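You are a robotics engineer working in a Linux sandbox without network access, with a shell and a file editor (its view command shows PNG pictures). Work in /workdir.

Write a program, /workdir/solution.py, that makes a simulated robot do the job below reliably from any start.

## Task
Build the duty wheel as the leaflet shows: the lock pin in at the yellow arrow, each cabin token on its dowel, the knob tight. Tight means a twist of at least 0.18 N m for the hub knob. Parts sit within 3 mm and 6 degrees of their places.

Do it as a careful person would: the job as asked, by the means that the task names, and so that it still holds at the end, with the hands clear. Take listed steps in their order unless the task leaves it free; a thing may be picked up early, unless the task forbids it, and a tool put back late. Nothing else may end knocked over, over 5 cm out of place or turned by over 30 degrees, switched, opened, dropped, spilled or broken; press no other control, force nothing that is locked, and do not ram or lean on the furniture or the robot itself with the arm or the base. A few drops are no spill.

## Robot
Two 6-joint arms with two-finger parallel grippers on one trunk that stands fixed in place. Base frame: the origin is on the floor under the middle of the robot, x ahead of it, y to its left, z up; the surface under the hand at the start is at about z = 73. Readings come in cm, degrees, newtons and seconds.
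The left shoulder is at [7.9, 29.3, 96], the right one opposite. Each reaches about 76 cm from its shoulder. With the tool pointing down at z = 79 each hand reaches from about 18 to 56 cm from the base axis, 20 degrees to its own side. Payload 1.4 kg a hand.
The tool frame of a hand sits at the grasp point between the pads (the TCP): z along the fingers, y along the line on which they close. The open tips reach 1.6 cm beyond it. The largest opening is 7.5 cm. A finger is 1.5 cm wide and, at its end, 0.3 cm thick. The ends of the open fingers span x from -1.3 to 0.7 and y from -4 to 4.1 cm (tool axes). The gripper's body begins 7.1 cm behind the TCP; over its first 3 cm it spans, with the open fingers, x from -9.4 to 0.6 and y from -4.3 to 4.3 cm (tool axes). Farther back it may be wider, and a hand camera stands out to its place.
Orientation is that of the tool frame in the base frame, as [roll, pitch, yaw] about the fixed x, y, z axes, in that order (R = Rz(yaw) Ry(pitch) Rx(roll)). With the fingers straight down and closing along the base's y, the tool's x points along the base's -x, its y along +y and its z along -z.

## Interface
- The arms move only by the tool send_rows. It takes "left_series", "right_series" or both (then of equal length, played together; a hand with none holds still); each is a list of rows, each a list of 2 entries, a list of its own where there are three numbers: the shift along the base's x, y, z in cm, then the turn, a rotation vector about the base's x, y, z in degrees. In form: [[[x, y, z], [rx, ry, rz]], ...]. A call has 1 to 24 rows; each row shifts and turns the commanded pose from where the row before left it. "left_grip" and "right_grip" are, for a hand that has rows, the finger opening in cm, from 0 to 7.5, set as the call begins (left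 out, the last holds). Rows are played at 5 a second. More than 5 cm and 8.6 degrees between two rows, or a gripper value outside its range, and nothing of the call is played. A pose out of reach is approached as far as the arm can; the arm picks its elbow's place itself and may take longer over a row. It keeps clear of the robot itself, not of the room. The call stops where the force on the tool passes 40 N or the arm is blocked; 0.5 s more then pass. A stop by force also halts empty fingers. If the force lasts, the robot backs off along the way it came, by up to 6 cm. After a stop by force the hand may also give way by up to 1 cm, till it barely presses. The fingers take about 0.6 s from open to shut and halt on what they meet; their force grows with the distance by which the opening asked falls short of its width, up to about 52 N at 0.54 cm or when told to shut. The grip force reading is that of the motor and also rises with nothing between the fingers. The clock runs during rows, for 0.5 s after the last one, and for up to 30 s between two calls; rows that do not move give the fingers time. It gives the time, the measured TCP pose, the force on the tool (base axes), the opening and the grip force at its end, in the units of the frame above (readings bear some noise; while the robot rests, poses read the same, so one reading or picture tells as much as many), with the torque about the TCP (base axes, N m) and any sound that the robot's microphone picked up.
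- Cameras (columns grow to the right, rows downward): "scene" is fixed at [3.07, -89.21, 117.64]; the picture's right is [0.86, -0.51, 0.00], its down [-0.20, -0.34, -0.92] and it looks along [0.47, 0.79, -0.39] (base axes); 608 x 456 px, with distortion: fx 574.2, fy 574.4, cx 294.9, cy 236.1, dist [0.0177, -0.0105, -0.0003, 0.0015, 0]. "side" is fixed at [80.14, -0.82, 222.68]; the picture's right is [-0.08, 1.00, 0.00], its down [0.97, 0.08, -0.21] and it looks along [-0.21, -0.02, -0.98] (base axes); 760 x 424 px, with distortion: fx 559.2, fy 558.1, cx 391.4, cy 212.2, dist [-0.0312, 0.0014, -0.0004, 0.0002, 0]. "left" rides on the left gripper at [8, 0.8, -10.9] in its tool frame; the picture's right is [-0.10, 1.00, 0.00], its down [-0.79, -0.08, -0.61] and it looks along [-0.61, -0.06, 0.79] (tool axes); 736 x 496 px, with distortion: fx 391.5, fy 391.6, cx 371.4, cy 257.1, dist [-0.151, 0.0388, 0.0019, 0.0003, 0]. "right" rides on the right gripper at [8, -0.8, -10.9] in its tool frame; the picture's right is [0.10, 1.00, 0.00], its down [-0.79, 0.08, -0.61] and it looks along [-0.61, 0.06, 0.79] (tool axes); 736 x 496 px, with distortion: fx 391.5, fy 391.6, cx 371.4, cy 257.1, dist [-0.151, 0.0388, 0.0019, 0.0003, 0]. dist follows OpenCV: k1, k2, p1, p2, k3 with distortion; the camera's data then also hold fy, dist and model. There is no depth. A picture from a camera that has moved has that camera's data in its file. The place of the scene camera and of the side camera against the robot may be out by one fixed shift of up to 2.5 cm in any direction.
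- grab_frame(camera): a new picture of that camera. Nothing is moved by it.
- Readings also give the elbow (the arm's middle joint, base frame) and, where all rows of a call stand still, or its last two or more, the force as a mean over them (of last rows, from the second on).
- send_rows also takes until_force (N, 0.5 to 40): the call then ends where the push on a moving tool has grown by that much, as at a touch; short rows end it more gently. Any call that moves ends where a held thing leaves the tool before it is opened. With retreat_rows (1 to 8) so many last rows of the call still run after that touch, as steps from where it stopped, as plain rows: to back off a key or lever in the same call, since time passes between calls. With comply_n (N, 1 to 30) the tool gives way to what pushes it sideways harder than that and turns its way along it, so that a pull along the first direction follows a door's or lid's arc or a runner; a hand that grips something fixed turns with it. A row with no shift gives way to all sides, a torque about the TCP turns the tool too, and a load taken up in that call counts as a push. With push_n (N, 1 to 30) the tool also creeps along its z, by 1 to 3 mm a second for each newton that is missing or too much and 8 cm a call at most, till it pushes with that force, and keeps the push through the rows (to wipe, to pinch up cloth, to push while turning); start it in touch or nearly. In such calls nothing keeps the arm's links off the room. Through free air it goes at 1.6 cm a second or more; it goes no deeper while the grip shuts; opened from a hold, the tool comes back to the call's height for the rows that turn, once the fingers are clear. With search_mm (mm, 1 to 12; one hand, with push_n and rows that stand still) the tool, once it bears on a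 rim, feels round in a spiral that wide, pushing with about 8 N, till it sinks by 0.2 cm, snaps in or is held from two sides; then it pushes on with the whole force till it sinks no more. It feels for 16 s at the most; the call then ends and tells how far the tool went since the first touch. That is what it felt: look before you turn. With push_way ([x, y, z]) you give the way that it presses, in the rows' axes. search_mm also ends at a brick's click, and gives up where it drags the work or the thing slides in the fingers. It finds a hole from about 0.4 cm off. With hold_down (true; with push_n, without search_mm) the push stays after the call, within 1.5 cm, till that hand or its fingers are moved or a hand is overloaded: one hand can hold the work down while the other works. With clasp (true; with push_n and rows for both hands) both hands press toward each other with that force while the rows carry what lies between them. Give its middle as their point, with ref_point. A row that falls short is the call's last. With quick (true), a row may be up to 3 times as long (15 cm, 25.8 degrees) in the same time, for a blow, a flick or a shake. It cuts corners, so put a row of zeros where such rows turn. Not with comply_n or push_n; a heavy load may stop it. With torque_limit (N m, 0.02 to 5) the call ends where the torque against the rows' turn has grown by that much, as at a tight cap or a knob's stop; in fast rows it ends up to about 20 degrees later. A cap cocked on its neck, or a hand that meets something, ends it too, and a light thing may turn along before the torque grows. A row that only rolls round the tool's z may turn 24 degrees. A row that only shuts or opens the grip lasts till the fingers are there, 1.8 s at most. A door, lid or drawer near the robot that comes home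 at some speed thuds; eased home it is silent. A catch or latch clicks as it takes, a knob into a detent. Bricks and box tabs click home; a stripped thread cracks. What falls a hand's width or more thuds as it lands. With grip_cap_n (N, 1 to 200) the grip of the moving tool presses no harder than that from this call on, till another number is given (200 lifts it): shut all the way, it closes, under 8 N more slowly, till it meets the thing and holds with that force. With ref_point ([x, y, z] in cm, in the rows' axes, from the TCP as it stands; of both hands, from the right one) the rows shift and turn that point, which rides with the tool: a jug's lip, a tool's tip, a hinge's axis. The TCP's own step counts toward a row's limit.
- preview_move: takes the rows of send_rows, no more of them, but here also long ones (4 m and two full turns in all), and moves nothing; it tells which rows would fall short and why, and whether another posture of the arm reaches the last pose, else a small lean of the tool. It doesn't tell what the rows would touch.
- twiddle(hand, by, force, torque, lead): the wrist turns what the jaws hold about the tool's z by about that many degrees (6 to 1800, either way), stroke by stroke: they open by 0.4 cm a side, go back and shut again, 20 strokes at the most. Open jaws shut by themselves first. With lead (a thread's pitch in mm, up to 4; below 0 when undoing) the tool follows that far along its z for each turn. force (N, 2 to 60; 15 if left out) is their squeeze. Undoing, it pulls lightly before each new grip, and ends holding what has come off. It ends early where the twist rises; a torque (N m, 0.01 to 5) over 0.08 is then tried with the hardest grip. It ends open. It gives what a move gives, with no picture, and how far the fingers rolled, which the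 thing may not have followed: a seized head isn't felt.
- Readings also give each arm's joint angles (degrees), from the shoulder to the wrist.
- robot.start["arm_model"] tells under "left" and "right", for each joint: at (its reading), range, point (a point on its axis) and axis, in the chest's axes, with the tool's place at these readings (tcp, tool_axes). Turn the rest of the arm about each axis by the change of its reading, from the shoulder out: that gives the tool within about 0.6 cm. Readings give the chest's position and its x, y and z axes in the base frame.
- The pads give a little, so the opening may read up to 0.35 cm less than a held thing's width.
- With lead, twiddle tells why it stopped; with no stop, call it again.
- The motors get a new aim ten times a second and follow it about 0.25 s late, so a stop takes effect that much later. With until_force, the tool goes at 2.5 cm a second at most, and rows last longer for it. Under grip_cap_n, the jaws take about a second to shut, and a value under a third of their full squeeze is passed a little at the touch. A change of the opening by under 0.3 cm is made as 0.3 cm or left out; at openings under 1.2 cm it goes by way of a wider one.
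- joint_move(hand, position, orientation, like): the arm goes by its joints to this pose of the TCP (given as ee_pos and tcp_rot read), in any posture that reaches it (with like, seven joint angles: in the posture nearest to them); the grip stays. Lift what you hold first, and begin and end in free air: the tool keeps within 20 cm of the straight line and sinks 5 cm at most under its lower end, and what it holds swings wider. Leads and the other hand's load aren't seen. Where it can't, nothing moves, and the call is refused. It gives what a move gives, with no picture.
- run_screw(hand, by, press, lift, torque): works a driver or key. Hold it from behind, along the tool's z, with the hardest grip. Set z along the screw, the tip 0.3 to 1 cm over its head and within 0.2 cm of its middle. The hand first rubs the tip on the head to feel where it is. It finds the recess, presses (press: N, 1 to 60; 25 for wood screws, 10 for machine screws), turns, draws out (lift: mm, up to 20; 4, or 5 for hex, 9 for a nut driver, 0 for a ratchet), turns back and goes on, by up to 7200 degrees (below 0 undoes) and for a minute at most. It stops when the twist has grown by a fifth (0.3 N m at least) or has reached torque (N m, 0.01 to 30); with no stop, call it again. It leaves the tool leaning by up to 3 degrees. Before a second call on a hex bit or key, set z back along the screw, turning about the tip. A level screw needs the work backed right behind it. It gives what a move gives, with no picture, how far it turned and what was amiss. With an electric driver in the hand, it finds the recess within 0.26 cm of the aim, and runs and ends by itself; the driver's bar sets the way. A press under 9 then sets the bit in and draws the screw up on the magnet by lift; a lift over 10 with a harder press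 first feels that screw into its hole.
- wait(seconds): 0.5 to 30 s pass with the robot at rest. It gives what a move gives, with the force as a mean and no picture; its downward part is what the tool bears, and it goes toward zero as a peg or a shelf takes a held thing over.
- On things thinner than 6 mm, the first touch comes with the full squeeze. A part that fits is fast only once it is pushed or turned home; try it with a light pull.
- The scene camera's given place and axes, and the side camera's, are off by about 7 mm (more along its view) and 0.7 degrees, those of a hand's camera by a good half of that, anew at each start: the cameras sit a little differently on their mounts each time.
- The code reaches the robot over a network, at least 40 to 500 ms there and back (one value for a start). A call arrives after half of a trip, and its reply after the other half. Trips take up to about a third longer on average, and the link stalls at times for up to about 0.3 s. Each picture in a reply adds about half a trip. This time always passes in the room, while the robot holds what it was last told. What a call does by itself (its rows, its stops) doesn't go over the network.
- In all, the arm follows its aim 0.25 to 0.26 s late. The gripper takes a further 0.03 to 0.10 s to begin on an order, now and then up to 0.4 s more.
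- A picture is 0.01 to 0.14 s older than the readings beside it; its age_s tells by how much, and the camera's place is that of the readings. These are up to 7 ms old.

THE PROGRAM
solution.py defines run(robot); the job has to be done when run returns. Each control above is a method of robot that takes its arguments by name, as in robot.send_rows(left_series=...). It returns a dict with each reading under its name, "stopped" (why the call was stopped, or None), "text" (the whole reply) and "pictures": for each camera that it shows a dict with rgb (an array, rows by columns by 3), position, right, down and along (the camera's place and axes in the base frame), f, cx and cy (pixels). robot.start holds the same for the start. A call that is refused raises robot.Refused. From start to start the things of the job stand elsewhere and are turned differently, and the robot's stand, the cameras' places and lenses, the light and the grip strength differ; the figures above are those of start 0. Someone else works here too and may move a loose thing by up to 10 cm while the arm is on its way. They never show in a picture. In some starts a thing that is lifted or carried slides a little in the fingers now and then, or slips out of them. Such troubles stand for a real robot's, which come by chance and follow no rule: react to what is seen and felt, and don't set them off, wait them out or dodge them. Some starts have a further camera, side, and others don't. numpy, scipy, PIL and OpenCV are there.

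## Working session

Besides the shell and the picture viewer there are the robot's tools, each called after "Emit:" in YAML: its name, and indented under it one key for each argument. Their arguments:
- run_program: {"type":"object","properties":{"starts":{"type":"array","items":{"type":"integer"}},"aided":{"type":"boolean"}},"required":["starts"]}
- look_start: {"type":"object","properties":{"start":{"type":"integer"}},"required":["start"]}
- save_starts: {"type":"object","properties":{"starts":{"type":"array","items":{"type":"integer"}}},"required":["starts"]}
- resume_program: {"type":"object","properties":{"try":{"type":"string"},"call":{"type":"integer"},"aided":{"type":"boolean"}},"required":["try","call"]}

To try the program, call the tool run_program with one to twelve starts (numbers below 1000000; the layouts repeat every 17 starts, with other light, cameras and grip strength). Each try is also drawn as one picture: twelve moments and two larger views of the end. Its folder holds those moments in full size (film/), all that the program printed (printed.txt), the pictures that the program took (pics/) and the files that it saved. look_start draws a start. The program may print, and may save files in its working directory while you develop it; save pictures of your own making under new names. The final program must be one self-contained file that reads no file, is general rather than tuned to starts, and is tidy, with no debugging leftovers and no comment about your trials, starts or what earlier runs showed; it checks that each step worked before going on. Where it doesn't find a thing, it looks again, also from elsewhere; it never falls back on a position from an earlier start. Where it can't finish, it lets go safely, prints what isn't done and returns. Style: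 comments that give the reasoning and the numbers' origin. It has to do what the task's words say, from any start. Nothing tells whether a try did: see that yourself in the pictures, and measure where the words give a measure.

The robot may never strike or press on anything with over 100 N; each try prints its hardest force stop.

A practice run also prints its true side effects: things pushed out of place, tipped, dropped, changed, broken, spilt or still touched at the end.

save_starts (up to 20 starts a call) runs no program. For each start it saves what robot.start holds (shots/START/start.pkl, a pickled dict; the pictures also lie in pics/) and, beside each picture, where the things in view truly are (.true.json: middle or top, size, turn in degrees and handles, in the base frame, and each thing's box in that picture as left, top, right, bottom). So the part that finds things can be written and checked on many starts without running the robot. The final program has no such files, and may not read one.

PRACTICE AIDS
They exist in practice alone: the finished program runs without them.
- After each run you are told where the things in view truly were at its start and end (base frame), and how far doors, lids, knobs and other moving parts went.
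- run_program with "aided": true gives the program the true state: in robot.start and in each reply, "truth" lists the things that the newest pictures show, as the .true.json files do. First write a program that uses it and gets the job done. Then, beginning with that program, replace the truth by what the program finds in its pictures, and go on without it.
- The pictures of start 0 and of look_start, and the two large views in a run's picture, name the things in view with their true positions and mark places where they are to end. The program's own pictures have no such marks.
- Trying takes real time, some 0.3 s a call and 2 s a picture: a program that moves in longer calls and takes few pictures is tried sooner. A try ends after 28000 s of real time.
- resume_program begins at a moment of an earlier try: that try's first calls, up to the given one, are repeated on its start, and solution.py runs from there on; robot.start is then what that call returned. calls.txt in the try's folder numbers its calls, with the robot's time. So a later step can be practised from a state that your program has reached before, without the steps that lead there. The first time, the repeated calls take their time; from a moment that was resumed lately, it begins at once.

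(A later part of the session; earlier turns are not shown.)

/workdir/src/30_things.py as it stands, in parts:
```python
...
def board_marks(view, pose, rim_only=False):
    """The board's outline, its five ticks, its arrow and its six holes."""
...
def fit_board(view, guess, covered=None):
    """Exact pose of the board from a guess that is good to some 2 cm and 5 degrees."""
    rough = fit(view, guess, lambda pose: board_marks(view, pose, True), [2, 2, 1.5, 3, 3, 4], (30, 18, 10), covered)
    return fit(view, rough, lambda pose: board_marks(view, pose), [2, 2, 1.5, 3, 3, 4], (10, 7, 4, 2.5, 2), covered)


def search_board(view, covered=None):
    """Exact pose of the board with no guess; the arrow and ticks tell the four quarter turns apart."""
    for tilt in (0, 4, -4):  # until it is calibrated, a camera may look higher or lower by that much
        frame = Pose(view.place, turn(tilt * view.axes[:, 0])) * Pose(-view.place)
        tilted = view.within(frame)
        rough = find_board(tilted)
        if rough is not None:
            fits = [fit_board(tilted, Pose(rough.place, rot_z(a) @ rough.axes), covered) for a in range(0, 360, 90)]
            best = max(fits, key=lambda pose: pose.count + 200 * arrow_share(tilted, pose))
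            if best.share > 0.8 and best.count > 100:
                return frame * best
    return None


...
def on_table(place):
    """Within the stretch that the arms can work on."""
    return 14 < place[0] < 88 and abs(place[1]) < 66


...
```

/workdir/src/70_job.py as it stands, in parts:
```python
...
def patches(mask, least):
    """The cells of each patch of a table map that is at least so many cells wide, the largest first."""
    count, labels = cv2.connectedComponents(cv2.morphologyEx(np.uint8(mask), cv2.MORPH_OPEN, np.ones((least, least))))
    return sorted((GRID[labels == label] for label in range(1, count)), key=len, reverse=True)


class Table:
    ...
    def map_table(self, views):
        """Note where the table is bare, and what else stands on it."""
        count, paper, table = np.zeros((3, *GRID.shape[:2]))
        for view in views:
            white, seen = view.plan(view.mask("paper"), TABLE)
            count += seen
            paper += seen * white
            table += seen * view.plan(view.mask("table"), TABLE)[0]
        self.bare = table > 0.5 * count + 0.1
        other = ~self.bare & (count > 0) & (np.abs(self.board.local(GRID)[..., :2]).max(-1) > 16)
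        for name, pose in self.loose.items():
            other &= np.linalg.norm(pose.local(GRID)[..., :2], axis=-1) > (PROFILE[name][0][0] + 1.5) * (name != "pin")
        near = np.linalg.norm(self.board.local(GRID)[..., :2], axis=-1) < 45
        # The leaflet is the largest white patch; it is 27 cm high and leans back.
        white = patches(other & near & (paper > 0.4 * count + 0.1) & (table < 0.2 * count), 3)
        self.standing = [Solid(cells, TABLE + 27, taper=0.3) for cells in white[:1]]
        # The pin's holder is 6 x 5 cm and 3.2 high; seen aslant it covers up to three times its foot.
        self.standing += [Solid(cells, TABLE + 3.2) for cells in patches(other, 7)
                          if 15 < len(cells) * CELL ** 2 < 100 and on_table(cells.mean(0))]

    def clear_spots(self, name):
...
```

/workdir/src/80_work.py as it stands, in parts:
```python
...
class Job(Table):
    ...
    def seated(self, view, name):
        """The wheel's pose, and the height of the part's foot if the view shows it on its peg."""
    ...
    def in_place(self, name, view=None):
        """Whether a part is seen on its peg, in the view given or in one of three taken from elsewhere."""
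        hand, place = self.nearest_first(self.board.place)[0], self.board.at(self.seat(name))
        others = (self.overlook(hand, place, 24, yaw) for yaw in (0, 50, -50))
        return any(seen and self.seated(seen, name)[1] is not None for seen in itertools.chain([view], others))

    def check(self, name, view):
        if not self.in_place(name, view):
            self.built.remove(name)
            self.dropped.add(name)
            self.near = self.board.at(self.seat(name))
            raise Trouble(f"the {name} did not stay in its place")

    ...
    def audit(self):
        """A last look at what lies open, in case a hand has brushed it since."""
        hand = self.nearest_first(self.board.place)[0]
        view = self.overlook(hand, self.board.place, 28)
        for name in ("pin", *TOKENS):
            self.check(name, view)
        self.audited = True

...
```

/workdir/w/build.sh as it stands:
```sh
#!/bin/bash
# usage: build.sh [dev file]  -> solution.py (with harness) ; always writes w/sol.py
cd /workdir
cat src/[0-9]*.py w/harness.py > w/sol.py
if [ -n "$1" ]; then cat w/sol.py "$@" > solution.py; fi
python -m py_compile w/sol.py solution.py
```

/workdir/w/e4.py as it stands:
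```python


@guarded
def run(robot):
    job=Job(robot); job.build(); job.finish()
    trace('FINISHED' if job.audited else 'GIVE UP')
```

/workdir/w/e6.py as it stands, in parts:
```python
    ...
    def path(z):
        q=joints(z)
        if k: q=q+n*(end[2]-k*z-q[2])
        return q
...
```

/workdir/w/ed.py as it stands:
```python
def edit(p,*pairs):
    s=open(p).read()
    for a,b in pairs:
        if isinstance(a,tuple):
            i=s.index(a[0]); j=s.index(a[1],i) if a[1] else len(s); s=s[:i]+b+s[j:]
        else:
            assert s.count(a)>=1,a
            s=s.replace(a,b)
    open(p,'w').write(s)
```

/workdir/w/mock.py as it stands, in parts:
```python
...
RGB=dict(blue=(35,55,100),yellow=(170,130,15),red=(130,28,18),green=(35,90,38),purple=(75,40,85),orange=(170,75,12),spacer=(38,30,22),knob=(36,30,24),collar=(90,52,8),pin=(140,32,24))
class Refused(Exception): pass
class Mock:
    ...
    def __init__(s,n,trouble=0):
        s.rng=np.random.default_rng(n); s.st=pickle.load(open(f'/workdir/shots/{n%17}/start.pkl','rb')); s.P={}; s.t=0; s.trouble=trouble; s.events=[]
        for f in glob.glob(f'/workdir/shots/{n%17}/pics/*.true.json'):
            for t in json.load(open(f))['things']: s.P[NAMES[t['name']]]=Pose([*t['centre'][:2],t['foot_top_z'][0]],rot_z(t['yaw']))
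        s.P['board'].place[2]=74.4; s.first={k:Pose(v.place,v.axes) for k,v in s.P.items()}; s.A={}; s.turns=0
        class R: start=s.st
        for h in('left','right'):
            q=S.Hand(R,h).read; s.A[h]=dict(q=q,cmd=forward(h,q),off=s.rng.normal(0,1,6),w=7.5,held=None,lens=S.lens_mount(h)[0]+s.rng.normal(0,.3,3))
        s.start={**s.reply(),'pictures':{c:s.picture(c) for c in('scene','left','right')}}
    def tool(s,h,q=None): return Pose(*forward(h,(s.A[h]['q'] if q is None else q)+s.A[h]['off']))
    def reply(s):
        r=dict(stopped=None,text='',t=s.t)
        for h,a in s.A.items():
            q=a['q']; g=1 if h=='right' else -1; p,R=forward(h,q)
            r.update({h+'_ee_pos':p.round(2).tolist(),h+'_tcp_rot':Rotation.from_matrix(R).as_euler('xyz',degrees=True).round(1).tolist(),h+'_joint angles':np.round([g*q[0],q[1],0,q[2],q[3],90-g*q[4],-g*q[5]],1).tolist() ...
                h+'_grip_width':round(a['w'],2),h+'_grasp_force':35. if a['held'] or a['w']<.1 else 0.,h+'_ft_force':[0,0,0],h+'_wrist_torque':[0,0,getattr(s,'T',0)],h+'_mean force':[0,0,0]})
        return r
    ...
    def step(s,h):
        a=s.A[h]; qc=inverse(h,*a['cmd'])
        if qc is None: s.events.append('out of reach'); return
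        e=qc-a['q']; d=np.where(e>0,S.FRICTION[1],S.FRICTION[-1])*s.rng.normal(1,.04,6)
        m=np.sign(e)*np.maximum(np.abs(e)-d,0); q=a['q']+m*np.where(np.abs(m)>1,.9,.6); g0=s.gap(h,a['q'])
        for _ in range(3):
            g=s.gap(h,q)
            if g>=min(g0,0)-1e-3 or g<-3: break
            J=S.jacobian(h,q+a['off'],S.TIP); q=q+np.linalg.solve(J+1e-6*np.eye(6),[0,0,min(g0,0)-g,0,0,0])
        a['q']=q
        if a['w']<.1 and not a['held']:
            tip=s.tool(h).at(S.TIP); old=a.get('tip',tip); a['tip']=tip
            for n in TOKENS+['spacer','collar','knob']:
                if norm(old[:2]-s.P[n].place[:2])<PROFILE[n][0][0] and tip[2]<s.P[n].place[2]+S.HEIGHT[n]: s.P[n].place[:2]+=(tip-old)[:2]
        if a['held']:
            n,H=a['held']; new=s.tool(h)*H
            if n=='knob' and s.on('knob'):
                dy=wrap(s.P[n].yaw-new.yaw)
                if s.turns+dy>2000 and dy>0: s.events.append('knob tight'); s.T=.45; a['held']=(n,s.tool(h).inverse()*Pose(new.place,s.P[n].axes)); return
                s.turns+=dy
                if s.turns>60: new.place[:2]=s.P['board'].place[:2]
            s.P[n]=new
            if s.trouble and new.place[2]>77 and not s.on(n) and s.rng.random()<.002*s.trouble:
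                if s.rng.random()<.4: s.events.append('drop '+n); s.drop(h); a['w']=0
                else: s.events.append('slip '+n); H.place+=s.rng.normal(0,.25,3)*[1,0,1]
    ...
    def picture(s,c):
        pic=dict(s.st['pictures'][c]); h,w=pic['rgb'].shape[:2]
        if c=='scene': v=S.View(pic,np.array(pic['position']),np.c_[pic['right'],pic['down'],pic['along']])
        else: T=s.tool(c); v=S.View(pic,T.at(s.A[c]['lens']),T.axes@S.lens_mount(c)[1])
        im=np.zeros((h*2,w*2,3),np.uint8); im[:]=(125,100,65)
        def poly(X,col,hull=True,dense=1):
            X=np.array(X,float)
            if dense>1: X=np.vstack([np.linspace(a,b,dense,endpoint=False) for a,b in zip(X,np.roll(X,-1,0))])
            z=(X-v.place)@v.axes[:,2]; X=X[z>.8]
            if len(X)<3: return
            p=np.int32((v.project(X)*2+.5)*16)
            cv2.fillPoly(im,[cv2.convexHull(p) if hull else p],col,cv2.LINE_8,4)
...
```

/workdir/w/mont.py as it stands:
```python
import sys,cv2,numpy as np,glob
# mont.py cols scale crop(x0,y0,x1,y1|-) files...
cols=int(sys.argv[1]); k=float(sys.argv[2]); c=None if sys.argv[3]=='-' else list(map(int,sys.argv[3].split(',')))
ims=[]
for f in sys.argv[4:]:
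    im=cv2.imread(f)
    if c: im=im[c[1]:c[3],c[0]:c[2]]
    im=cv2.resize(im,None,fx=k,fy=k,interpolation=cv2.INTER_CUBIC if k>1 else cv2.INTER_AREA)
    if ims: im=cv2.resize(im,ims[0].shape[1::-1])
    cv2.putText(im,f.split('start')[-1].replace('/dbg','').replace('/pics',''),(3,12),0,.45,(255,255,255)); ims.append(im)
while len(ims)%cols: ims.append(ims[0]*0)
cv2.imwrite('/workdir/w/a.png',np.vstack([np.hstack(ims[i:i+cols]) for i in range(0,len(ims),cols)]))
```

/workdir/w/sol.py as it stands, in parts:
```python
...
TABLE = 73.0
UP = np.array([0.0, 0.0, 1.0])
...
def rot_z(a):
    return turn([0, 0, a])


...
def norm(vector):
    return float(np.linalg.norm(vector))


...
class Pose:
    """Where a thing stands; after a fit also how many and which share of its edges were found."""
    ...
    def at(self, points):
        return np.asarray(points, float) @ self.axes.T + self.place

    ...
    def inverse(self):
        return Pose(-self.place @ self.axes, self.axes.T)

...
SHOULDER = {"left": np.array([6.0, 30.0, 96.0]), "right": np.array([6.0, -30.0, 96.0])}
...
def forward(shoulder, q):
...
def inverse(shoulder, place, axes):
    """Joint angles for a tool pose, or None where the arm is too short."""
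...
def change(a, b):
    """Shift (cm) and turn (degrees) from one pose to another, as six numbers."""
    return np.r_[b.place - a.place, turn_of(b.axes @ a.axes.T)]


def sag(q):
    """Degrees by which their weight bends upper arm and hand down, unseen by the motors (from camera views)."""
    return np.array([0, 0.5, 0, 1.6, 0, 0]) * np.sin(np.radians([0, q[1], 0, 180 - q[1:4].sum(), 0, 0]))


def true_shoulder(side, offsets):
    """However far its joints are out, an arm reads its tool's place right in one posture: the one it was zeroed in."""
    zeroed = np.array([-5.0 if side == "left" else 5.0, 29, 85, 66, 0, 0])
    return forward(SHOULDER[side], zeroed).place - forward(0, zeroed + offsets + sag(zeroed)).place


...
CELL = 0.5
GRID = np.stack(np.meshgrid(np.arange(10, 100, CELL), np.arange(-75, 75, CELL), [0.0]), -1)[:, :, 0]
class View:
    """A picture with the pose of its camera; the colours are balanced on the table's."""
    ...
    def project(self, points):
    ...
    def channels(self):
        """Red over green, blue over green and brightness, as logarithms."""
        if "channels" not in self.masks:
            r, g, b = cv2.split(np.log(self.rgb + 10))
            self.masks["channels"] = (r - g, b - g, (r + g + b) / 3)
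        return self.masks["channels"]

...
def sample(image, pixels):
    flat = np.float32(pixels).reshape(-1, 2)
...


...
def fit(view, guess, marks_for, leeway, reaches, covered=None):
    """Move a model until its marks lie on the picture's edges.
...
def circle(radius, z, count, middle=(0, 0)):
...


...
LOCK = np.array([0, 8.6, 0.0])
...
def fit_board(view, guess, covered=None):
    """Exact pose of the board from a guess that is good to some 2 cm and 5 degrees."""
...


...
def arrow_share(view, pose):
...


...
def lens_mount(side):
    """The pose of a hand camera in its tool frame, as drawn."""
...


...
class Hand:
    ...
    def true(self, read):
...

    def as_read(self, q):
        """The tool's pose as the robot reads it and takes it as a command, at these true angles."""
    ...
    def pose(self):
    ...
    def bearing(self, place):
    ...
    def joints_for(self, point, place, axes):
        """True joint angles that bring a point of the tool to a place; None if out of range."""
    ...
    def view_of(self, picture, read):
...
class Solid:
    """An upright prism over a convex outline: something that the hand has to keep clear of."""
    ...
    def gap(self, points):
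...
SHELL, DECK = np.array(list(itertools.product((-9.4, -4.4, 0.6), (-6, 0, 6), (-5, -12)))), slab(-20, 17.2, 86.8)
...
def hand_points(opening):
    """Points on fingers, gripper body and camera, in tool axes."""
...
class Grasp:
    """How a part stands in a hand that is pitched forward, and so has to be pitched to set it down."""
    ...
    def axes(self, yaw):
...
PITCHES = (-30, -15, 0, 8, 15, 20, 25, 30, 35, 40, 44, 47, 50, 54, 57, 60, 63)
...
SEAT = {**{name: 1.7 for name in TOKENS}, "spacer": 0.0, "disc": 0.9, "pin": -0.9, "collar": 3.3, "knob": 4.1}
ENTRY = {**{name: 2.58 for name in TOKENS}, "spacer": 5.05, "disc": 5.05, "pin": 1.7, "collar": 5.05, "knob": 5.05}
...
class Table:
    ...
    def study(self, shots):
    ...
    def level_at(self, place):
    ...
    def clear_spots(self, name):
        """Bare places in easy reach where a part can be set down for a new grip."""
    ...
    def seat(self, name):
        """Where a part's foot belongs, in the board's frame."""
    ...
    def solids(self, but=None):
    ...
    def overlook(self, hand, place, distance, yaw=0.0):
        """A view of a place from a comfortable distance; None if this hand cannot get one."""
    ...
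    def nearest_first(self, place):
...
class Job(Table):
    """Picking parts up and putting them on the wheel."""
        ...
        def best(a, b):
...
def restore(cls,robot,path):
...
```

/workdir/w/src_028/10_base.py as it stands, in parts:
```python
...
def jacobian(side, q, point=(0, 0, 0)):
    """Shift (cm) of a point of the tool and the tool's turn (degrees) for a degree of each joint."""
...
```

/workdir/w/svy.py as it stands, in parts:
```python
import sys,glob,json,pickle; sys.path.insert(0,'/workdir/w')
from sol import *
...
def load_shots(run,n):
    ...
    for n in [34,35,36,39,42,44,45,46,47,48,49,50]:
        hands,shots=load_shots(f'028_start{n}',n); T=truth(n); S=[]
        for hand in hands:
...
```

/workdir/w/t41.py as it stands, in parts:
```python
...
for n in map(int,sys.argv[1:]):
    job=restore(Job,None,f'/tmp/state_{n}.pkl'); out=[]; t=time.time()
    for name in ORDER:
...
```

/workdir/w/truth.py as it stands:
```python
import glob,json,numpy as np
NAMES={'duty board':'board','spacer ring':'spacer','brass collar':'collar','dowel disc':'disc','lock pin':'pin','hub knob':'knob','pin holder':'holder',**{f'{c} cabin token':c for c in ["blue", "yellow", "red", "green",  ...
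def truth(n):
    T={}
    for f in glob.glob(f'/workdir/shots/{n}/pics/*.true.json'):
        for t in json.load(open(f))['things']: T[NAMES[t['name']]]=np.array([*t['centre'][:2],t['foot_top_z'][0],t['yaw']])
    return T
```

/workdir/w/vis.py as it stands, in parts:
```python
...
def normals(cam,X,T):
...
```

```bash
cd /workdir && cat > /tmp/t.py <<'E'
import sys; sys.path.insert(0,'/workdir/w')
from svy import *
import sol
cal=sol.calibrate
def spy(hands,S):
    b=cal(hands,S)
    print('pass')
    for hand,read,seen in S:
        r=change(forward(hand.shoulder, hand.true(read)), b * (hand.lens * seen).inverse())
        if norm(r[:3])>.5 or len(S)<7: print('  ',hand.side,read.round(),r,seen.place.round(),getattr(seen,'count',0))
    print('  ',[h.offsets for h in hands])
    return b
sol.calibrate=spy; sol.trace=lambda *a:0
fb=sol.fit_board
for n in (39,42):
    hands,shots=load_shots(f'028_start{n}',n); T=truth(n)
    job=Job(hands[0].robot); job.study([(h,h.view_of(p,q)) for h in job.hands for p,q in shots[h.side]])
    for h in job.hands:
        print(h.side,h.gain,[(round(s.share,2),s.count) for s in (fit_board(h.view_of(p,q),job.board) for p,q in shots[h.side])])
for n in (42,47,49):
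    job=restore(Job,None,f'/tmp/state_{n}.pkl')
    for s in job.standing:
        g=GRID.reshape(-1,3); ins=g[(g[:,:2]@s.normals.T-s.distances).max(1)<0]; print(n,ins.mean(0),len(ins)*.25,s.top)
E
python /tmp/t.py
```

```text
pass
   left [-31.  40.  53.  78.  -0.   1.] [  0.    -0.01  -0.07  -0.11 -34.09 -86.23] [  3. -11.  34.] 0
   left [-36.  47.  51.  73.  12.  56.] [ 0.01 -6.7   2.87 -8.09 -0.    0.  ] [ 1. -9. 29.] 0
   left [-31.  53.  49.  68.   0.   1.] [ 9.1   3.99  0.07 34.53  1.21 88.78] [ 3. -8. 24.] 0
   right [40. 44. 47. 74.  0. -1.] [ 0.01  0.03 -0.07  0.02  0.03 -0.01] [-2. -8. 36.] 0
   right [31. 54. 39. 76. 17. 56.] [-0.07  0.08  0.08 -0.06 -0.03  0.02] [-5. -8. 30.] 0
   right [39. 63. 31. 70. -0. -1.] [ 0.03 -0.16 -0.    0.02  0.   -0.01] [-0. -6. 26.] 0
   [array([  0.74,  -1.62,   0.85, 129.29,   6.1 ,  67.05]), array([ 7.  ,  0.19, -0.29,  1.62,  0.99,  1.97])]
pass
   left [-36.  47.  51.  73.  12.  56.] [-0.1  -0.56 -0.02 -0.04 -0.04 -0.11] [ 1. -9. 29.] 0
   left [-31.  53.  49.  68.   0.   1.] [  9.38   0.15   0.11   0.05   0.12 179.88] [ 3. -8. 24.] 0
   [array([  7.56,   0.82,   2.46,  -2.54,   3.85, -15.87]), array([-7.11, -1.12, -0.23,  3.45,  1.38,  2.42])]
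pass
   [array([-1.33, -0.38,  0.59,  2.79,  2.72, -0.2 ]), array([-0.32, -1.11, -0.13,  3.35,  1.35,  2.45])]
left [0.82 0.79 0.76] [(0.98, 304), (0.98, 282), (1.0, 221), (1.0, 232), (1.0, 284), (1.0, 353), (0.96, 283), (0.0, 0), (0.92, 160), (0.92, 282), (0.89, 309), (1.0, 272)]
right [0.8  0.81 0.79] [(0.98, 347), (0.98, 299), (0.98, 298), (1.0, 322), (0.99, 328), (0.99, 373), (0.99, 328), (1.0, 213), (1.0, 35), (1.0, 66), (0.0, 0)]
pass
   left [-35.  38.  57.  70.  -1.   1.] [ 0.03  0.04 -0.03 -0.02  0.02  0.01] [ -0. -10.  36.] 0
   left [-43.  52.  42.  74.  17.  57.] [ 0.01  0.02 -0.06 -0.03  0.02  0.03] [ -3. -11.  29.] 0
   left [-35.  54.  47.  63.  -0.   1.] [-0.05 -0.    0.04  0.02 -0.11 -0.05] [-1. -7. 26.] 0
   right [34. 36. 61. 66.  0. -2.] [ 0.09 -0.02  0.02  0.13 -0.1  -0.06] [ -1. -12.  32.] 0
   right [28. 53. 39. 78. 12. 54.] [-0.11  0.02  0.06 -0.06 -0.03  0.06] [ -1. -10.  28.] 0
   right [34. 52. 53. 60. -0. -1.] [ 0.01 -0.06 -0.17 -0.04  0.08  0.03] [-1. -7. 24.] 0
   [array([ 0.56, -0.52,  0.64,  2.47, -1.07,  0.43]), array([-0.31,  0.24,  0.16,  3.4 , -1.65,  1.58])]
pass
   left [-9.  2. 97. 81. -0.  2.] [ 0.2  -0.73 -2.02 -1.48 -1.51  0.23] [-21.   6.  50.] 0
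   [array([ 0.27, -0.65, -0.36,  3.61, -1.13, -0.08]), array([ 0.28, -0.39, -0.85,  5.59, -1.24,  0.11])]
pass
   left [-9.  2. 97. 81. -0.  2.] [ 0.2  -0.73 -2.02 -1.48 -1.5   0.23] [-21.   6.  50.] 0
   [array([ 0.27, -0.66, -0.36,  3.61, -1.13, -0.07]), array([ 0.28, -0.39, -0.86,  5.59, -1.24,  0.11])]
left [0.8  0.78 0.72] [(0.9, 307), (0.96, 276), (0.91, 267), (0.97, 298), (0.86, 257), (0.89, 316), (0.81, 210), (0.0, 0), (0.93, 132), (0.88, 182), (0.92, 289), (0.95, 207)]
right [1.07 1.04 0.98] [(0.98, 285), (0.98, 262), (0.99, 233), (0.99, 291), (0.99, 264), (1.0, 343), (0.99, 341), (0.98, 227), (1.0, 81), (0.99, 132), (0.0, 0)]
42 [82.45 -0.32  0.  ] 1015.5 100.0
42 [ 63.72 -23.52   0.  ] 55.5 76.2
42 [ 20. -37.   0.] 15.75 76.2
47 [83.03  3.57  0.  ] 912.0 100.0
47 [ 64.25 -29.9    0.  ] 64.25 76.2
47 [ 20.48 -41.97   0.  ] 24.5 76.2
49 [83.84 -4.52  0.  ] 816.0 100.0
49 [ 64.11 -34.54   0.  ] 64.25 76.2
49 [ 20.75 -46.75   0.  ] 12.0 76.2
```

```bash
cd /workdir && cat > /tmp/t.py <<'E'
import sys; sys.path.insert(0,'/workdir/w')
from svy import *
ims=[]
for n in (39,42,45,34):
    hands,shots=load_shots(f'028_start{n}',n); job=restore(Job,None,f'/tmp/state_{n}.pkl')
    for h in job.hands:
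        h.opening=7.5
        for k,(p,q) in enumerate(shots[h.side][:3]):
            v=h.view_of(p,q); fits=[fit_board(v,Pose(job.board.place,rot_z(a)@job.board.axes)) for a in range(0,360,90)]
            inside=fits[0].at([[x,y,0] for x in(-.4,0,.4) for y in(12.2,13,13.8)]); ch=[sample(c,v.project(inside)).mean() for c in v.channels()]
            print(n,h.side,k,[(f.count,round(f.share,2),round(arrow_share(v,f),1)) for f in fits],np.array(ch))
            if n==39: ims.append(cv2.resize(np.uint8(v.rgb.clip(0,255))[:,:,::-1],None,fx=.6,fy=.6))
cv2.imwrite('w/a.png',np.vstack([np.hstack(ims[:3]),np.hstack(ims[3:])]))
E
python /tmp/t.py
```

```text
39 left 0 [(304, 0.98, 0.9), (126, 0.39, 0.0), (269, 0.86, 0.0), (135, 0.41, 0.0)] [ 0.24 -1.3   4.77]
39 left 1 [(282, 0.98, 1.0), (119, 0.41, 0.0), (257, 0.91, 0.0), (118, 0.41, 0.0)] [ 0.25 -1.38  4.54]
39 left 2 [(221, 1.0, 0.0), (110, 0.42, 0.0), (221, 1.0, 0.0), (116, 0.44, 0.0)] [ 0.13 -0.22  3.58]
39 right 0 [(347, 0.98, 1.0), (153, 0.42, 0.0), (303, 0.84, 0.0), (158, 0.44, 0.0)] [ 0.23 -1.36  4.62]
39 right 1 [(299, 0.98, 1.0), (133, 0.41, 0.0), (250, 0.82, 0.0), (132, 0.42, 0.0)] [ 0.24 -1.42  4.48]
39 right 2 [(298, 0.98, 0.4), (122, 0.42, 0.0), (257, 0.83, 0.0), (124, 0.41, 0.0)] [ 0.22 -1.2   4.44]
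42 left 0 [(307, 0.9, 1.0), (132, 0.4, 0.0), (250, 0.73, 0.0), (112, 0.34, 0.0)] [ 0.22 -1.21  4.76]
42 left 1 [(276, 0.96, 1.0), (124, 0.47, 0.0), (247, 0.89, 0.0), (116, 0.42, 0.0)] [ 0.22 -1.3   4.73]
42 left 2 [(267, 0.91, 1.0), (105, 0.35, 0.0), (220, 0.76, 0.0), (103, 0.35, 0.0)] [ 0.22 -1.24  4.69]
42 right 0 [(285, 0.98, 0.9), (135, 0.44, 0.0), (255, 0.9, 0.0), (134, 0.44, 0.0)] [ 0.22 -1.36  4.67]
42 right 1 [(262, 0.98, 1.0), (124, 0.43, 0.0), (209, 0.78, 0.0), (117, 0.42, 0.0)] [ 0.22 -1.37  4.57]
42 right 2 [(233, 0.99, 0.0), (113, 0.44, 0.0), (230, 0.99, 0.0), (113, 0.46, 0.0)] [ 0.1  -0.18  3.75]
45 left 0 [(310, 0.95, 0.0), (150, 0.42, 0.0), (259, 0.81, 0.0), (143, 0.4, 0.0)] [ 0.19 -0.86  4.55]
45 left 1 [(301, 0.94, 1.0), (138, 0.41, 0.0), (250, 0.8, 0.0), (140, 0.41, 0.0)] [ 0.22 -1.34  4.68]
45 left 2 [(291, 0.94, 1.0), (128, 0.4, 0.0), (243, 0.77, 0.0), (128, 0.4, 0.0)] [ 0.22 -1.3   4.65]
45 right 0 [(356, 1.0, 1.0), (159, 0.47, 0.0), (303, 0.86, 0.0), (155, 0.46, 0.0)] [ 0.21 -1.41  4.76]
45 right 1 [(317, 0.98, 1.0), (130, 0.45, 0.0), (266, 0.82, 0.0), (133, 0.48, 0.0)] [ 0.22 -1.44  4.63]
45 right 2 [(315, 1.0, 1.0), (113, 0.39, 0.0), (273, 0.88, 0.0), (114, 0.39, 0.0)] [ 0.21 -1.44  4.7 ]
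34 left 0 [(282, 0.98, 1.0), (120, 0.42, 0.0), (250, 0.91, 0.0), (124, 0.42, 0.0)] [ 0.21 -1.29  4.6 ]
34 left 1 [(321, 0.98, 1.0), (142, 0.42, 0.0), (287, 0.91, 0.0), (145, 0.43, 0.0)] [ 0.21 -1.2   4.61]
34 left 2 [(109, 0.45, 0.3), (97, 0.4, 0.0), (130, 0.54, 0.0), (95, 0.38, 0.0)] [ 0.14 -0.59  4.41]
34 right 0 [(345, 0.98, 1.0), (126, 0.38, 0.0), (286, 0.82, 0.0), (121, 0.36, 0.0)] [ 0.22 -1.32  4.64]
34 right 1 [(113, 0.37, 0.0), (124, 0.41, 0.0), (107, 0.35, 0.0), (128, 0.44, 0.0)] [ 0.07 -0.34  4.01]
34 right 2 [(251, 0.95, 1.0), (107, 0.37, 0.0), (218, 0.87, 0.0), (99, 0.34, 0.0)] [ 0.22 -1.34  4.53]
```

View /workdir/w/a.png

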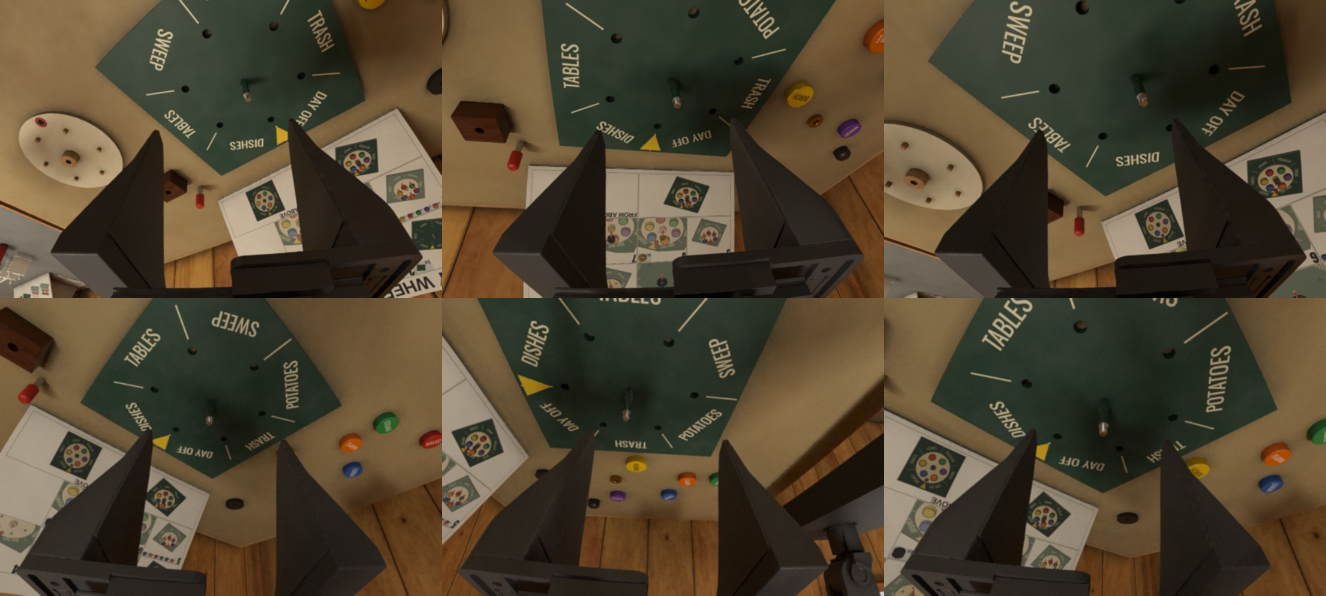

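```bash
cd /workdir && python - <<'E'
import sys; sys.path.insert(0,'w')
from ed import edit
edit('src/30_things.py',
('''    """Exact pose of the board with no guess; the arrow and ticks tell the four quarter turns apart."""''','''    """Exact pose of the board with no guess.  Only the arrow tells a half turn, so it has to be in view."""'''),
('''if best.share > 0.8 and best.count > 100:''','''if best.share > 0.8 and best.count > 100 and arrow_share(tilted, best) > 0.3:'''))
E
bash w/build.sh w/e4.py; cat > /tmp/t.py <<'E'
import sys; sys.path.insert(0,'/workdir/w')
from svy import *
ims=[]
for n in (34,):
    hands,shots=load_shots(f'028_start{n}',n); job=restore(Job,None,f'/tmp/state_{n}.pkl')
    for h in job.hands:
        h.opening=7.5
        for k,(p,q) in enumerate(shots[h.side]):
            v=h.view_of(p,q); f=fit_board(v,job.board); g=fit(v,job.board,lambda pose: board_marks(v,pose),[2,2,1.5,3,3,4],(10,7,4,2.5,2))
            print(n,h.side,k,(f.count,round(f.share,2)),(g.count,round(g.share,2)))
            if f.share<.8 and g.count>100:
                im=np.ascontiguousarray(np.uint8(v.rgb.clip(0,255))[:,:,::-1])
                for r,m in zip(f.rows,f.miss): cv2.circle(im,(int(r[3]),int(r[4])),1,(0,255,0) if r[7] and abs(m)<1.5 else (0,0,255),-1)
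                ims.append(cv2.resize(im,None,fx=.8,fy=.8))
cv2.imwrite('w/a.png',np.hstack(ims[:2]))
E
python /tmp/t.py
```

```text
34 left 0 (282, 0.98) (282, 0.98)
34 left 1 (321, 0.98) (320, 0.97)
34 left 2 (109, 0.45) (237, 0.97)
34 left 3 (85, 0.35) (276, 0.98)
34 left 4 (112, 0.41) (267, 0.98)
34 left 5 (323, 0.96) (323, 0.96)
34 left 6 (201, 0.95) (201, 0.95)
34 left 7 (0, 0.0) (0, 0.0)
34 left 8 (81, 0.41) (169, 0.99)
34 left 9 (171, 1.0) (171, 1.0)
34 left 10 (171, 0.59) (295, 0.98)
34 left 11 (211, 0.97) (211, 0.97)
34 right 0 (345, 0.98) (345, 0.98)
34 right 1 (113, 0.37) (312, 0.93)
34 right 2 (251, 0.95) (251, 0.95)
34 right 3 (267, 0.92) (267, 0.92)
34 right 4 (272, 0.89) (272, 0.89)
34 right 5 (342, 0.92) (342, 0.92)
34 right 6 (327, 0.95) (328, 0.95)
34 right 7 (213, 0.91) (213, 0.91)
34 right 8 (104, 0.54) (189, 0.96)
34 right 9 (144, 0.72) (194, 0.95)
34 right 10 (20, 0.62) (25, 0.93)
```

View /workdir/w/a.png

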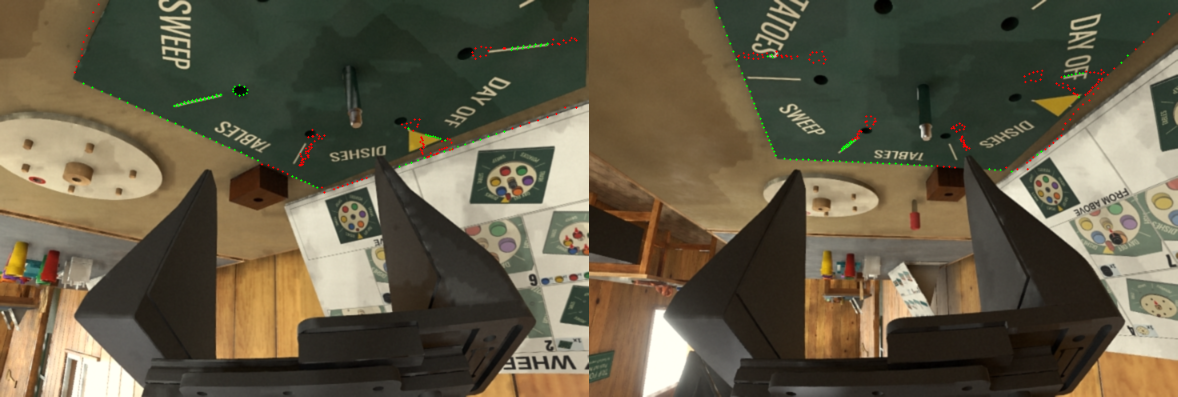

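```bash
cd /workdir && python - <<'E'
import sys; sys.path.insert(0,'w')
from ed import edit
edit('src/30_things.py',
(('''    rough = fit(view, guess, lambda pose: board_marks(view, pose, True)''','''

def search_board'''),
'''    leeway = [2, 2, 1.5, 3, 3, 4]
    rough = fit(view, guess, lambda pose: board_marks(view, pose, True), leeway, (30, 18, 10), covered)
    # That wide search can catch the leaflet's edge behind the board's, so the guess gets a try of its own.
    return max((fit(view, start, lambda pose: board_marks(view, pose), leeway, (10, 7, 4, 2.5, 2), covered)
                for start in (guess, rough)), key=lambda pose: pose.count)
'''))
edit('src/70_job.py',
('''        self.standing += [Solid(cells, TABLE + 3.2) for cells in patches(other, 7)
                          if 15 < len(cells) * CELL ** 2 < 100 and on_table(cells.mean(0))]
''','''        self.standing += [Solid(cells, TABLE + 3.2) for cells in patches(other & near, 7)
                          if 25 < len(cells) * CELL ** 2 < 100 and cells[:, 0].min() > 24]
'''))
edit('w/mock.py',
("cmd=forward(h,q),off=s.rng.normal(0,1,6),w=7.5,held=None,lens=S.lens_mount(h)[0]+","cmd=fw(h,q),off=s.rng.normal(0,1,6)*[.5,.5,.5,2,2,2],w=7.5,held=None,lens=S.lens_mount(h).place+"),
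("def tool(s,h,q=None): return Pose(*forward(h,(s.A[h]['q'] if q is None else q)+s.A[h]['off']))",
 "def tool(s,h,q=None):\n        q=s.A[h]['q'] if q is None else q; a=s.A[h]\n        if 'sh' not in a: a['sh']=S.true_shoulder(h,a['off'])\n        return forward(a['sh'],q+a['off']+S.sag(q))"),
("p,R=forward(h,q)","p,R=fw(h,q)"),
("qc=inverse(h,*a['cmd'])","qc=inverse(S.SHOULDER[h],*a['cmd'])"),
("J=S.jacobian(h,q+a['off'],S.TIP);","tp=lambda q: s.tool(h,q)*Pose(S.TIP); J=np.transpose([S.change(tp(q),tp(q+e))*100 for e in np.eye(6)/100]);"),
("v=S.View(pic,np.array(pic['position']),np.c_[pic['right'],pic['down'],pic['along']])","v=S.View(pic,Pose(pic['position'],np.c_[pic['right'],pic['down'],pic['along']]))"),
("v=S.View(pic,T.at(s.A[c]['lens']),T.axes@S.lens_mount(c)[1])","v=S.View(pic,Pose(T.at(s.A[c]['lens']),T.axes@S.lens_mount(c).axes))"),
("class Refused(","def fw(h,q): p=forward(S.SHOULDER[h],q); return p.place,p.axes\nclass Refused("),
)
E
bash w/build.sh w/e4.py; (python w/t38.py 34 35 36 39 42 44 45 46 47 48 49 50 2>&1 | grep -v "^   " | cut -c1-110) & python w/mock.py 11 2; wait; grep -e ==== -e TROUBLE -e CRASH -A0 /tmp/mock/11/trace.txt | grep -v '^--' | cut -c1-100
```

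```text
The knob was tightened to a reading of 0.45 N m.
Trouble: the pin did not stay in its place.
Trouble: the pin did not stay in its place.
The duty wheel is built.
11 t=927 not placed: [] events {'knob tight': 22} real 64s
The knob was tightened to a reading of 0.45 N m.
Trouble: the pin did not stay in its place.
The duty wheel is built.
2 t=1102 not placed: [] events {'knob tight': 20} real 82s
== 34 12s board [-0.04 -0.05] 0.2 [[3, 3], [9, 10], [9, 10]] [0.08 0.12 0.08 0.29 0.14 0.16] [ 0.26 -0.53  0.2
== 35 12s board [-0.08  0.02] -0.2 [[3, 3], [10, 7], [10, 7]] [0.09 0.13 0.08 0.21 0.12 0.14] [-0.18 -0.8   0.
== 36 14s board [-0.04  0.06] 0.0 [[3, 3], [10, 9], [10, 9]] [0.09 0.13 0.1  0.27 0.13 0.13] [-0.72 -1.04 -0.0
== 39 13s board [-0.07 -0.2 ] 0.1 [[3, 3], [10, 8], [10, 8]] [0.09 0.12 0.1  0.27 0.13 0.16] [-1.13 -0.6  -0.0
== 42 14s board [-0.03 -0.07] -0.5 [[3, 3], [10, 8], [10, 8]] [0.1  0.22 0.48 0.44 0.35 0.2 ] [ 0.25 -0.67 -0.
== 44 15s board [-0.02 -0.15] -0.1 [[3, 3], [11, 7], [11, 7]] [0.09 0.12 0.13 0.23 0.13 0.16] [ 0.02 -0.7   0.
== 45 14s board [ 0.   -0.05] 0.2 [[3, 3], [9, 10], [9, 10]] [0.12 0.14 0.14 0.28 0.13 0.17] [-0.06 -1.33 -1.1
== 46 16s board [-0.02 -0.04] 0.4 [[3, 3], [10, 8], [10, 8]] [0.06 0.14 0.08 0.34 0.13 0.19] [ 0.19 -0.49 -0.3
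== 47 13s board [-0.   -0.13] 0.3 [[3, 3], [10, 8], [10, 8]] [0.14 0.1  0.1  0.31 0.11 0.17] [ 0.44 -0.06 -0.0
== 48 13s board [ 0.05 -0.04] 0.2 [[3, 3], [10, 9], [10, 9]] [0.08 0.15 0.09 0.23 0.13 0.16] [ 0.85 -0.53 -0.4
== 49 12s board [-0.02 -0.03] 0.3 [[3, 3], [8, 10], [8, 10]] [0.11 0.12 0.09 0.3  0.12 0.16] [-0.11  0.14 -2.3
== 50 16s board [ 0.12 -0.01] -0.1 [[3, 3], [8, 9], [8, 9]] [0.07 0.1  0.09 0.34 0.12 0.28] [-0.11 -0.2   0.  
[-0.14  0.14 -0.07] [0.27 0.35 0.08]
[50 93s] ===== spacer 1.62 right 25 49.59 24.79 None
[70 130s] ===== disc 0.92 right 25 -34.27 34.82 None
[104 195s] ===== pin 3.00 right 57 17.08 61.59 None
[124 230s] ===== blue 1.84 right 44 55.47 19.68 None
[142 265s] ===== yellow 1.71 right 40 45.34 18.42 None
[160 299s] ===== red 1.92 right 47 71.19 24.14 None
[178 334s] ===== green 0.98 right 20 57.03 30.73 None
[196 367s] ===== purple 1.47 left 30 13.22 -29.78 None
[215 405s] ===== orange 2.11 left 50 -11.53 -44.90 None
[233 437s] ===== collar 0.86 right 25 55.13 24.52 None
[254 478s] ===== knob 1.46 left 40 0.91 -40.01 None
[373 775s] TROUBLE the pin did not stay in its place
[375 778s] ===== pin 2.27 right 44 21.57 11.56 None
[427 877s] TROUBLE the pin did not stay in its place
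[433 886s] ===== pin 2.27 right 44 21.49 11.57 None
```

```bash
cd /workdir && grep -e "done pin" -e TROUBLE /tmp/mock/11/trace.txt /tmp/mock/2/trace.txt | cut -c1-140; ls /tmp/mock/11/dbg | grep jpg | awk -F. '$1>=365 && $1<=374' | sed 's#^#/tmp/mock/11/dbg/#' | xargs python w/mont.py 2 0.8 -
```

```text
/tmp/mock/11/trace.txt:[124 230s] done pin [ 0.   -0.    0.01] -0.89 0.98 1.00
/tmp/mock/11/trace.txt:[373 775s] done pin [-0.02 -0.01  0.01] -0.89 0.00 1.00
/tmp/mock/11/trace.txt:[373 775s] TROUBLE the pin did not stay in its place
/tmp/mock/11/trace.txt:[427 877s] done pin [ 0.24 -0.01  0.35] -0.55 0.40 0.50
/tmp/mock/11/trace.txt:[427 877s] TROUBLE the pin did not stay in its place
/tmp/mock/11/trace.txt:[453 920s] done pin [-0.   -0.02  0.01] -0.89 0.98 1.00
/tmp/mock/11/trace.txt:[455 923s] done pin [0.02 0.01 0.01] -0.89 0.69 1.00
/tmp/mock/2/trace.txt:[125 233s] done pin [ 0.   -0.01  0.01] -0.89 0.98 1.00
/tmp/mock/2/trace.txt:[363 754s] done pin [-0.  0.  0.] -0.90 0.00 0.00
/tmp/mock/2/trace.txt:[363 754s] TROUBLE the pin did not stay in its place
/tmp/mock/2/trace.txt:[536 1095s] done pin [-0.   -0.01  0.02] -0.88 0.98 1.00
/tmp/mock/2/trace.txt:[538 1098s] done pin [ 0.02  0.   -0.01] -0.91 0.76 1.00
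```

View /workdir/w/a.png

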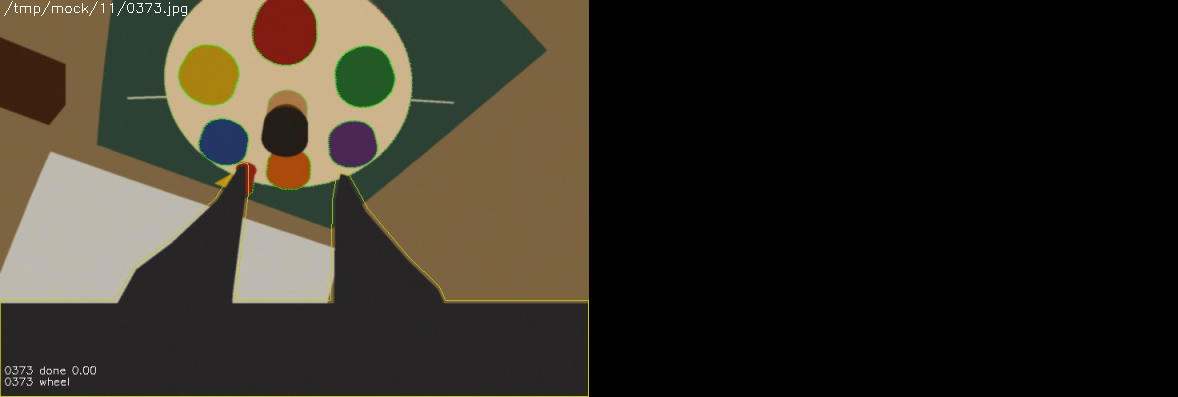

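```bash
cd /workdir && python - <<'E'
import sys; sys.path.insert(0,'w')
from ed import edit
edit('src/80_work.py',
(('''        """Whether a part is seen on its peg''','''    def check('''),
'''        """Whether a part is seen on its peg, in the view given or in one of four taken from elsewhere."""
        place = self.board.at(self.seat(name))
        others = filter(None, (self.overlook(hand, place, distance, yaw) for distance in (26, 32, 40)
                               for hand in self.nearest_first(place) for yaw in (0, 50)))
        views = itertools.chain(filter(None, [view]), itertools.islice(others, 4))
        return any(self.seated(seen, name)[1] is not None for seen in views)

'''),
('''view = self.overlook(hand, self.board.place, 28)''','''view = self.overlook(hand, self.board.at(0.4 * LOCK), 34)'''))
E
bash w/build.sh w/e4.py; python w/mock.py 11 0 & TR=1 python w/mock.py 5 16; wait
```

```text
The knob was tightened to a reading of 0.45 N m.
The duty wheel is built.
11 t=779 not placed: [] events {'knob tight': 22} real 49s
The knob was tightened to a reading of 0.45 N m.
The duty wheel is built.
5 t=820 not placed: [] events {'slip collar': 1, 'knob tight': 31} real 50s
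Trouble: no hand can get at the pin.
Trouble: no hand can get at the pin.
Trouble: no hand can get at the pin.
Trouble: no hand can get at the pin.
Trouble: no hand can get at the pin.
Trouble: no hand can get at the pin.
Trouble: no hand can get at the pin.
Trouble: no hand can get at the pin.
Trouble: no hand can get at the pin.
Not done: the pin is not on, the blue is not on, the yellow is not on, the red is not on, the green is not on, the purple is not on, the orange is not on, the collar is not on, the knob is not on, the knob is not tight.
16 t=229 not placed: ['pin', 'blue', 'yellow', 'red', 'green', 'purple', 'orange', 'collar', 'knob'] events {} real 43s
The knob was tightened to a reading of 0.45 N m.
The duty wheel is built.
0 t=832 not placed: [] events {'knob tight': 20} real 54s
```

```bash
cd /workdir && cat > w/t30.py <<'E'
import sys; sys.path.insert(0,'/workdir/w')
from sol import *
def why(g,place,yaw,solids,opening,rise):
    axes=g.axes(yaw)
    low=g.hand.joints_for(g.foot,place,axes)
    if low is None: return 'reach'
    if g.hand.joints_for(g.foot, place + rise * UP, axes) is None: return 'reachup'
    points = (hand_points(opening) - g.foot) @ axes.T + place
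    gaps=[s.gap(points) for s in solids]; k=int(np.argmin(gaps))
    if gaps[k]<0.1: return f'solid{k}'
    points[:, 2] -= 0.7 * (hand_points(opening)[:, 2] < -4)
    if points[:,2].min()<TABLE-0.3: return 'table'
    if DECK.gap(g.hand.as_read(low).at(SHELL)) < 0: return 'deck'
    return 'ok'
def explain(job,name):
    start=job.loose[name].place.copy(); start[2]=job.level_at(start); seat=job.board.at(job.seat(name)); solids=job.solids(name)
    print('==',name,start,seat,'spots',len(job.clear_spots(name)),'tops',[round(s.top,1) for s in solids])
    print({k:v.place for k,v in job.loose.items()})
    for label,place in (('take',start),('put',seat)):
        for hand in job.hands:
            out=[]
            for pitch in PITCHES:
                g=Grasp(hand,name,pitch)
                c=collections.Counter(why(g,place,y,solids,g.opening if label=='take' else g.width+1.1,g.rise if label=='take' else ENTRY[name]-SEAT[name]+2) for y in hand.bearing(place)+np.r_[-100:101:10,-15:16:10])
                c.pop('reach',None)
                if c: out.append(f'{pitch}:'+','.join(f'{k}{v if k=="ok" else ""}' for k,v in c.items()))
            print(label,hand.side,' '.join(out))
if __name__=='__main__':
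    job=restore(Job,None,sys.argv[1]); explain(job,sys.argv[2])
    for s in job.standing:
        g=GRID.reshape(-1,3); ins=g[(g[:,:2]@s.normals.T-s.distances).max(1)<0]; print(ins.min(0),ins.max(0),len(ins)*.25,s.top)
E
python w/t30.py /tmp/mock/16/state_put_pin2.pkl pin
```

```text
== pin [ 64.66 -20.68  73.  ] [ 28.94 -16.82  73.5 ] spots 8 tops [84.8, 100, 100.0, 74.1, np.float64(79.4), np.float64(74.5), np.float64(74.5), np.float64(74.5), np.float64(74.6), np.float64(74.5), np.float64(74.5), np.float64(73.8), np.float64(75.2), np.float64(75.3), np.float64(77.7), np.float64(75.8)]
{'pin': array([ 64.66, -20.68,  73.01]), 'blue': array([51.81, 25.47, 73.05]), 'yellow': array([53.65,  7.53, 73.04]), 'red': array([26.32, 24.54, 73.03]), 'green': array([32.83,  9.57, 73.06]), 'purple': array([55.39, 36.45, 73.05]), 'orange': array([40.66, 11.19, 73.03]), 'collar': array([32.49, 15.77, 73.03]), 'knob': array([68.77, 29.59, 73.04])}
take left 
take right 30:solid2 35:reachup,solid2 40:solid2 44:solid2 47:solid2 50:solid2 54:solid2 57:solid2 60:solid2 63:solid2
put left -30:solid0,reachup,ok1 -15:deck,ok2 0:ok4,deck,reachup 8:ok25 15:ok25 20:reachup,ok17,solid0 25:reachup,ok15,solid0 30:ok14,solid0 35:reachup,ok13,solid0 40:reachup,ok13,solid0 44:reachup,ok13,solid0 47:ok13,solid0 50:ok13,solid0 54:ok13,solid0 57:ok11,deck,solid0 60:solid15,ok8,deck,solid0 63:solid15,ok8,deck,solid0
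put right -30:ok23,deck,solid0 -15:ok25 0:ok25 8:ok25 15:ok25 20:ok16,solid0 25:ok12,solid0 30:ok10,solid0 35:ok8,solid0 40:ok8,solid0 44:solid0,ok6 47:solid0,ok6 50:solid0,ok6 54:solid0,ok4 57:solid0,ok4 60:solid0,ok4 63:solid0,ok3
[ 59.  -37.5   0. ] [81.5  4.   0. ] 885.25 100.0
```

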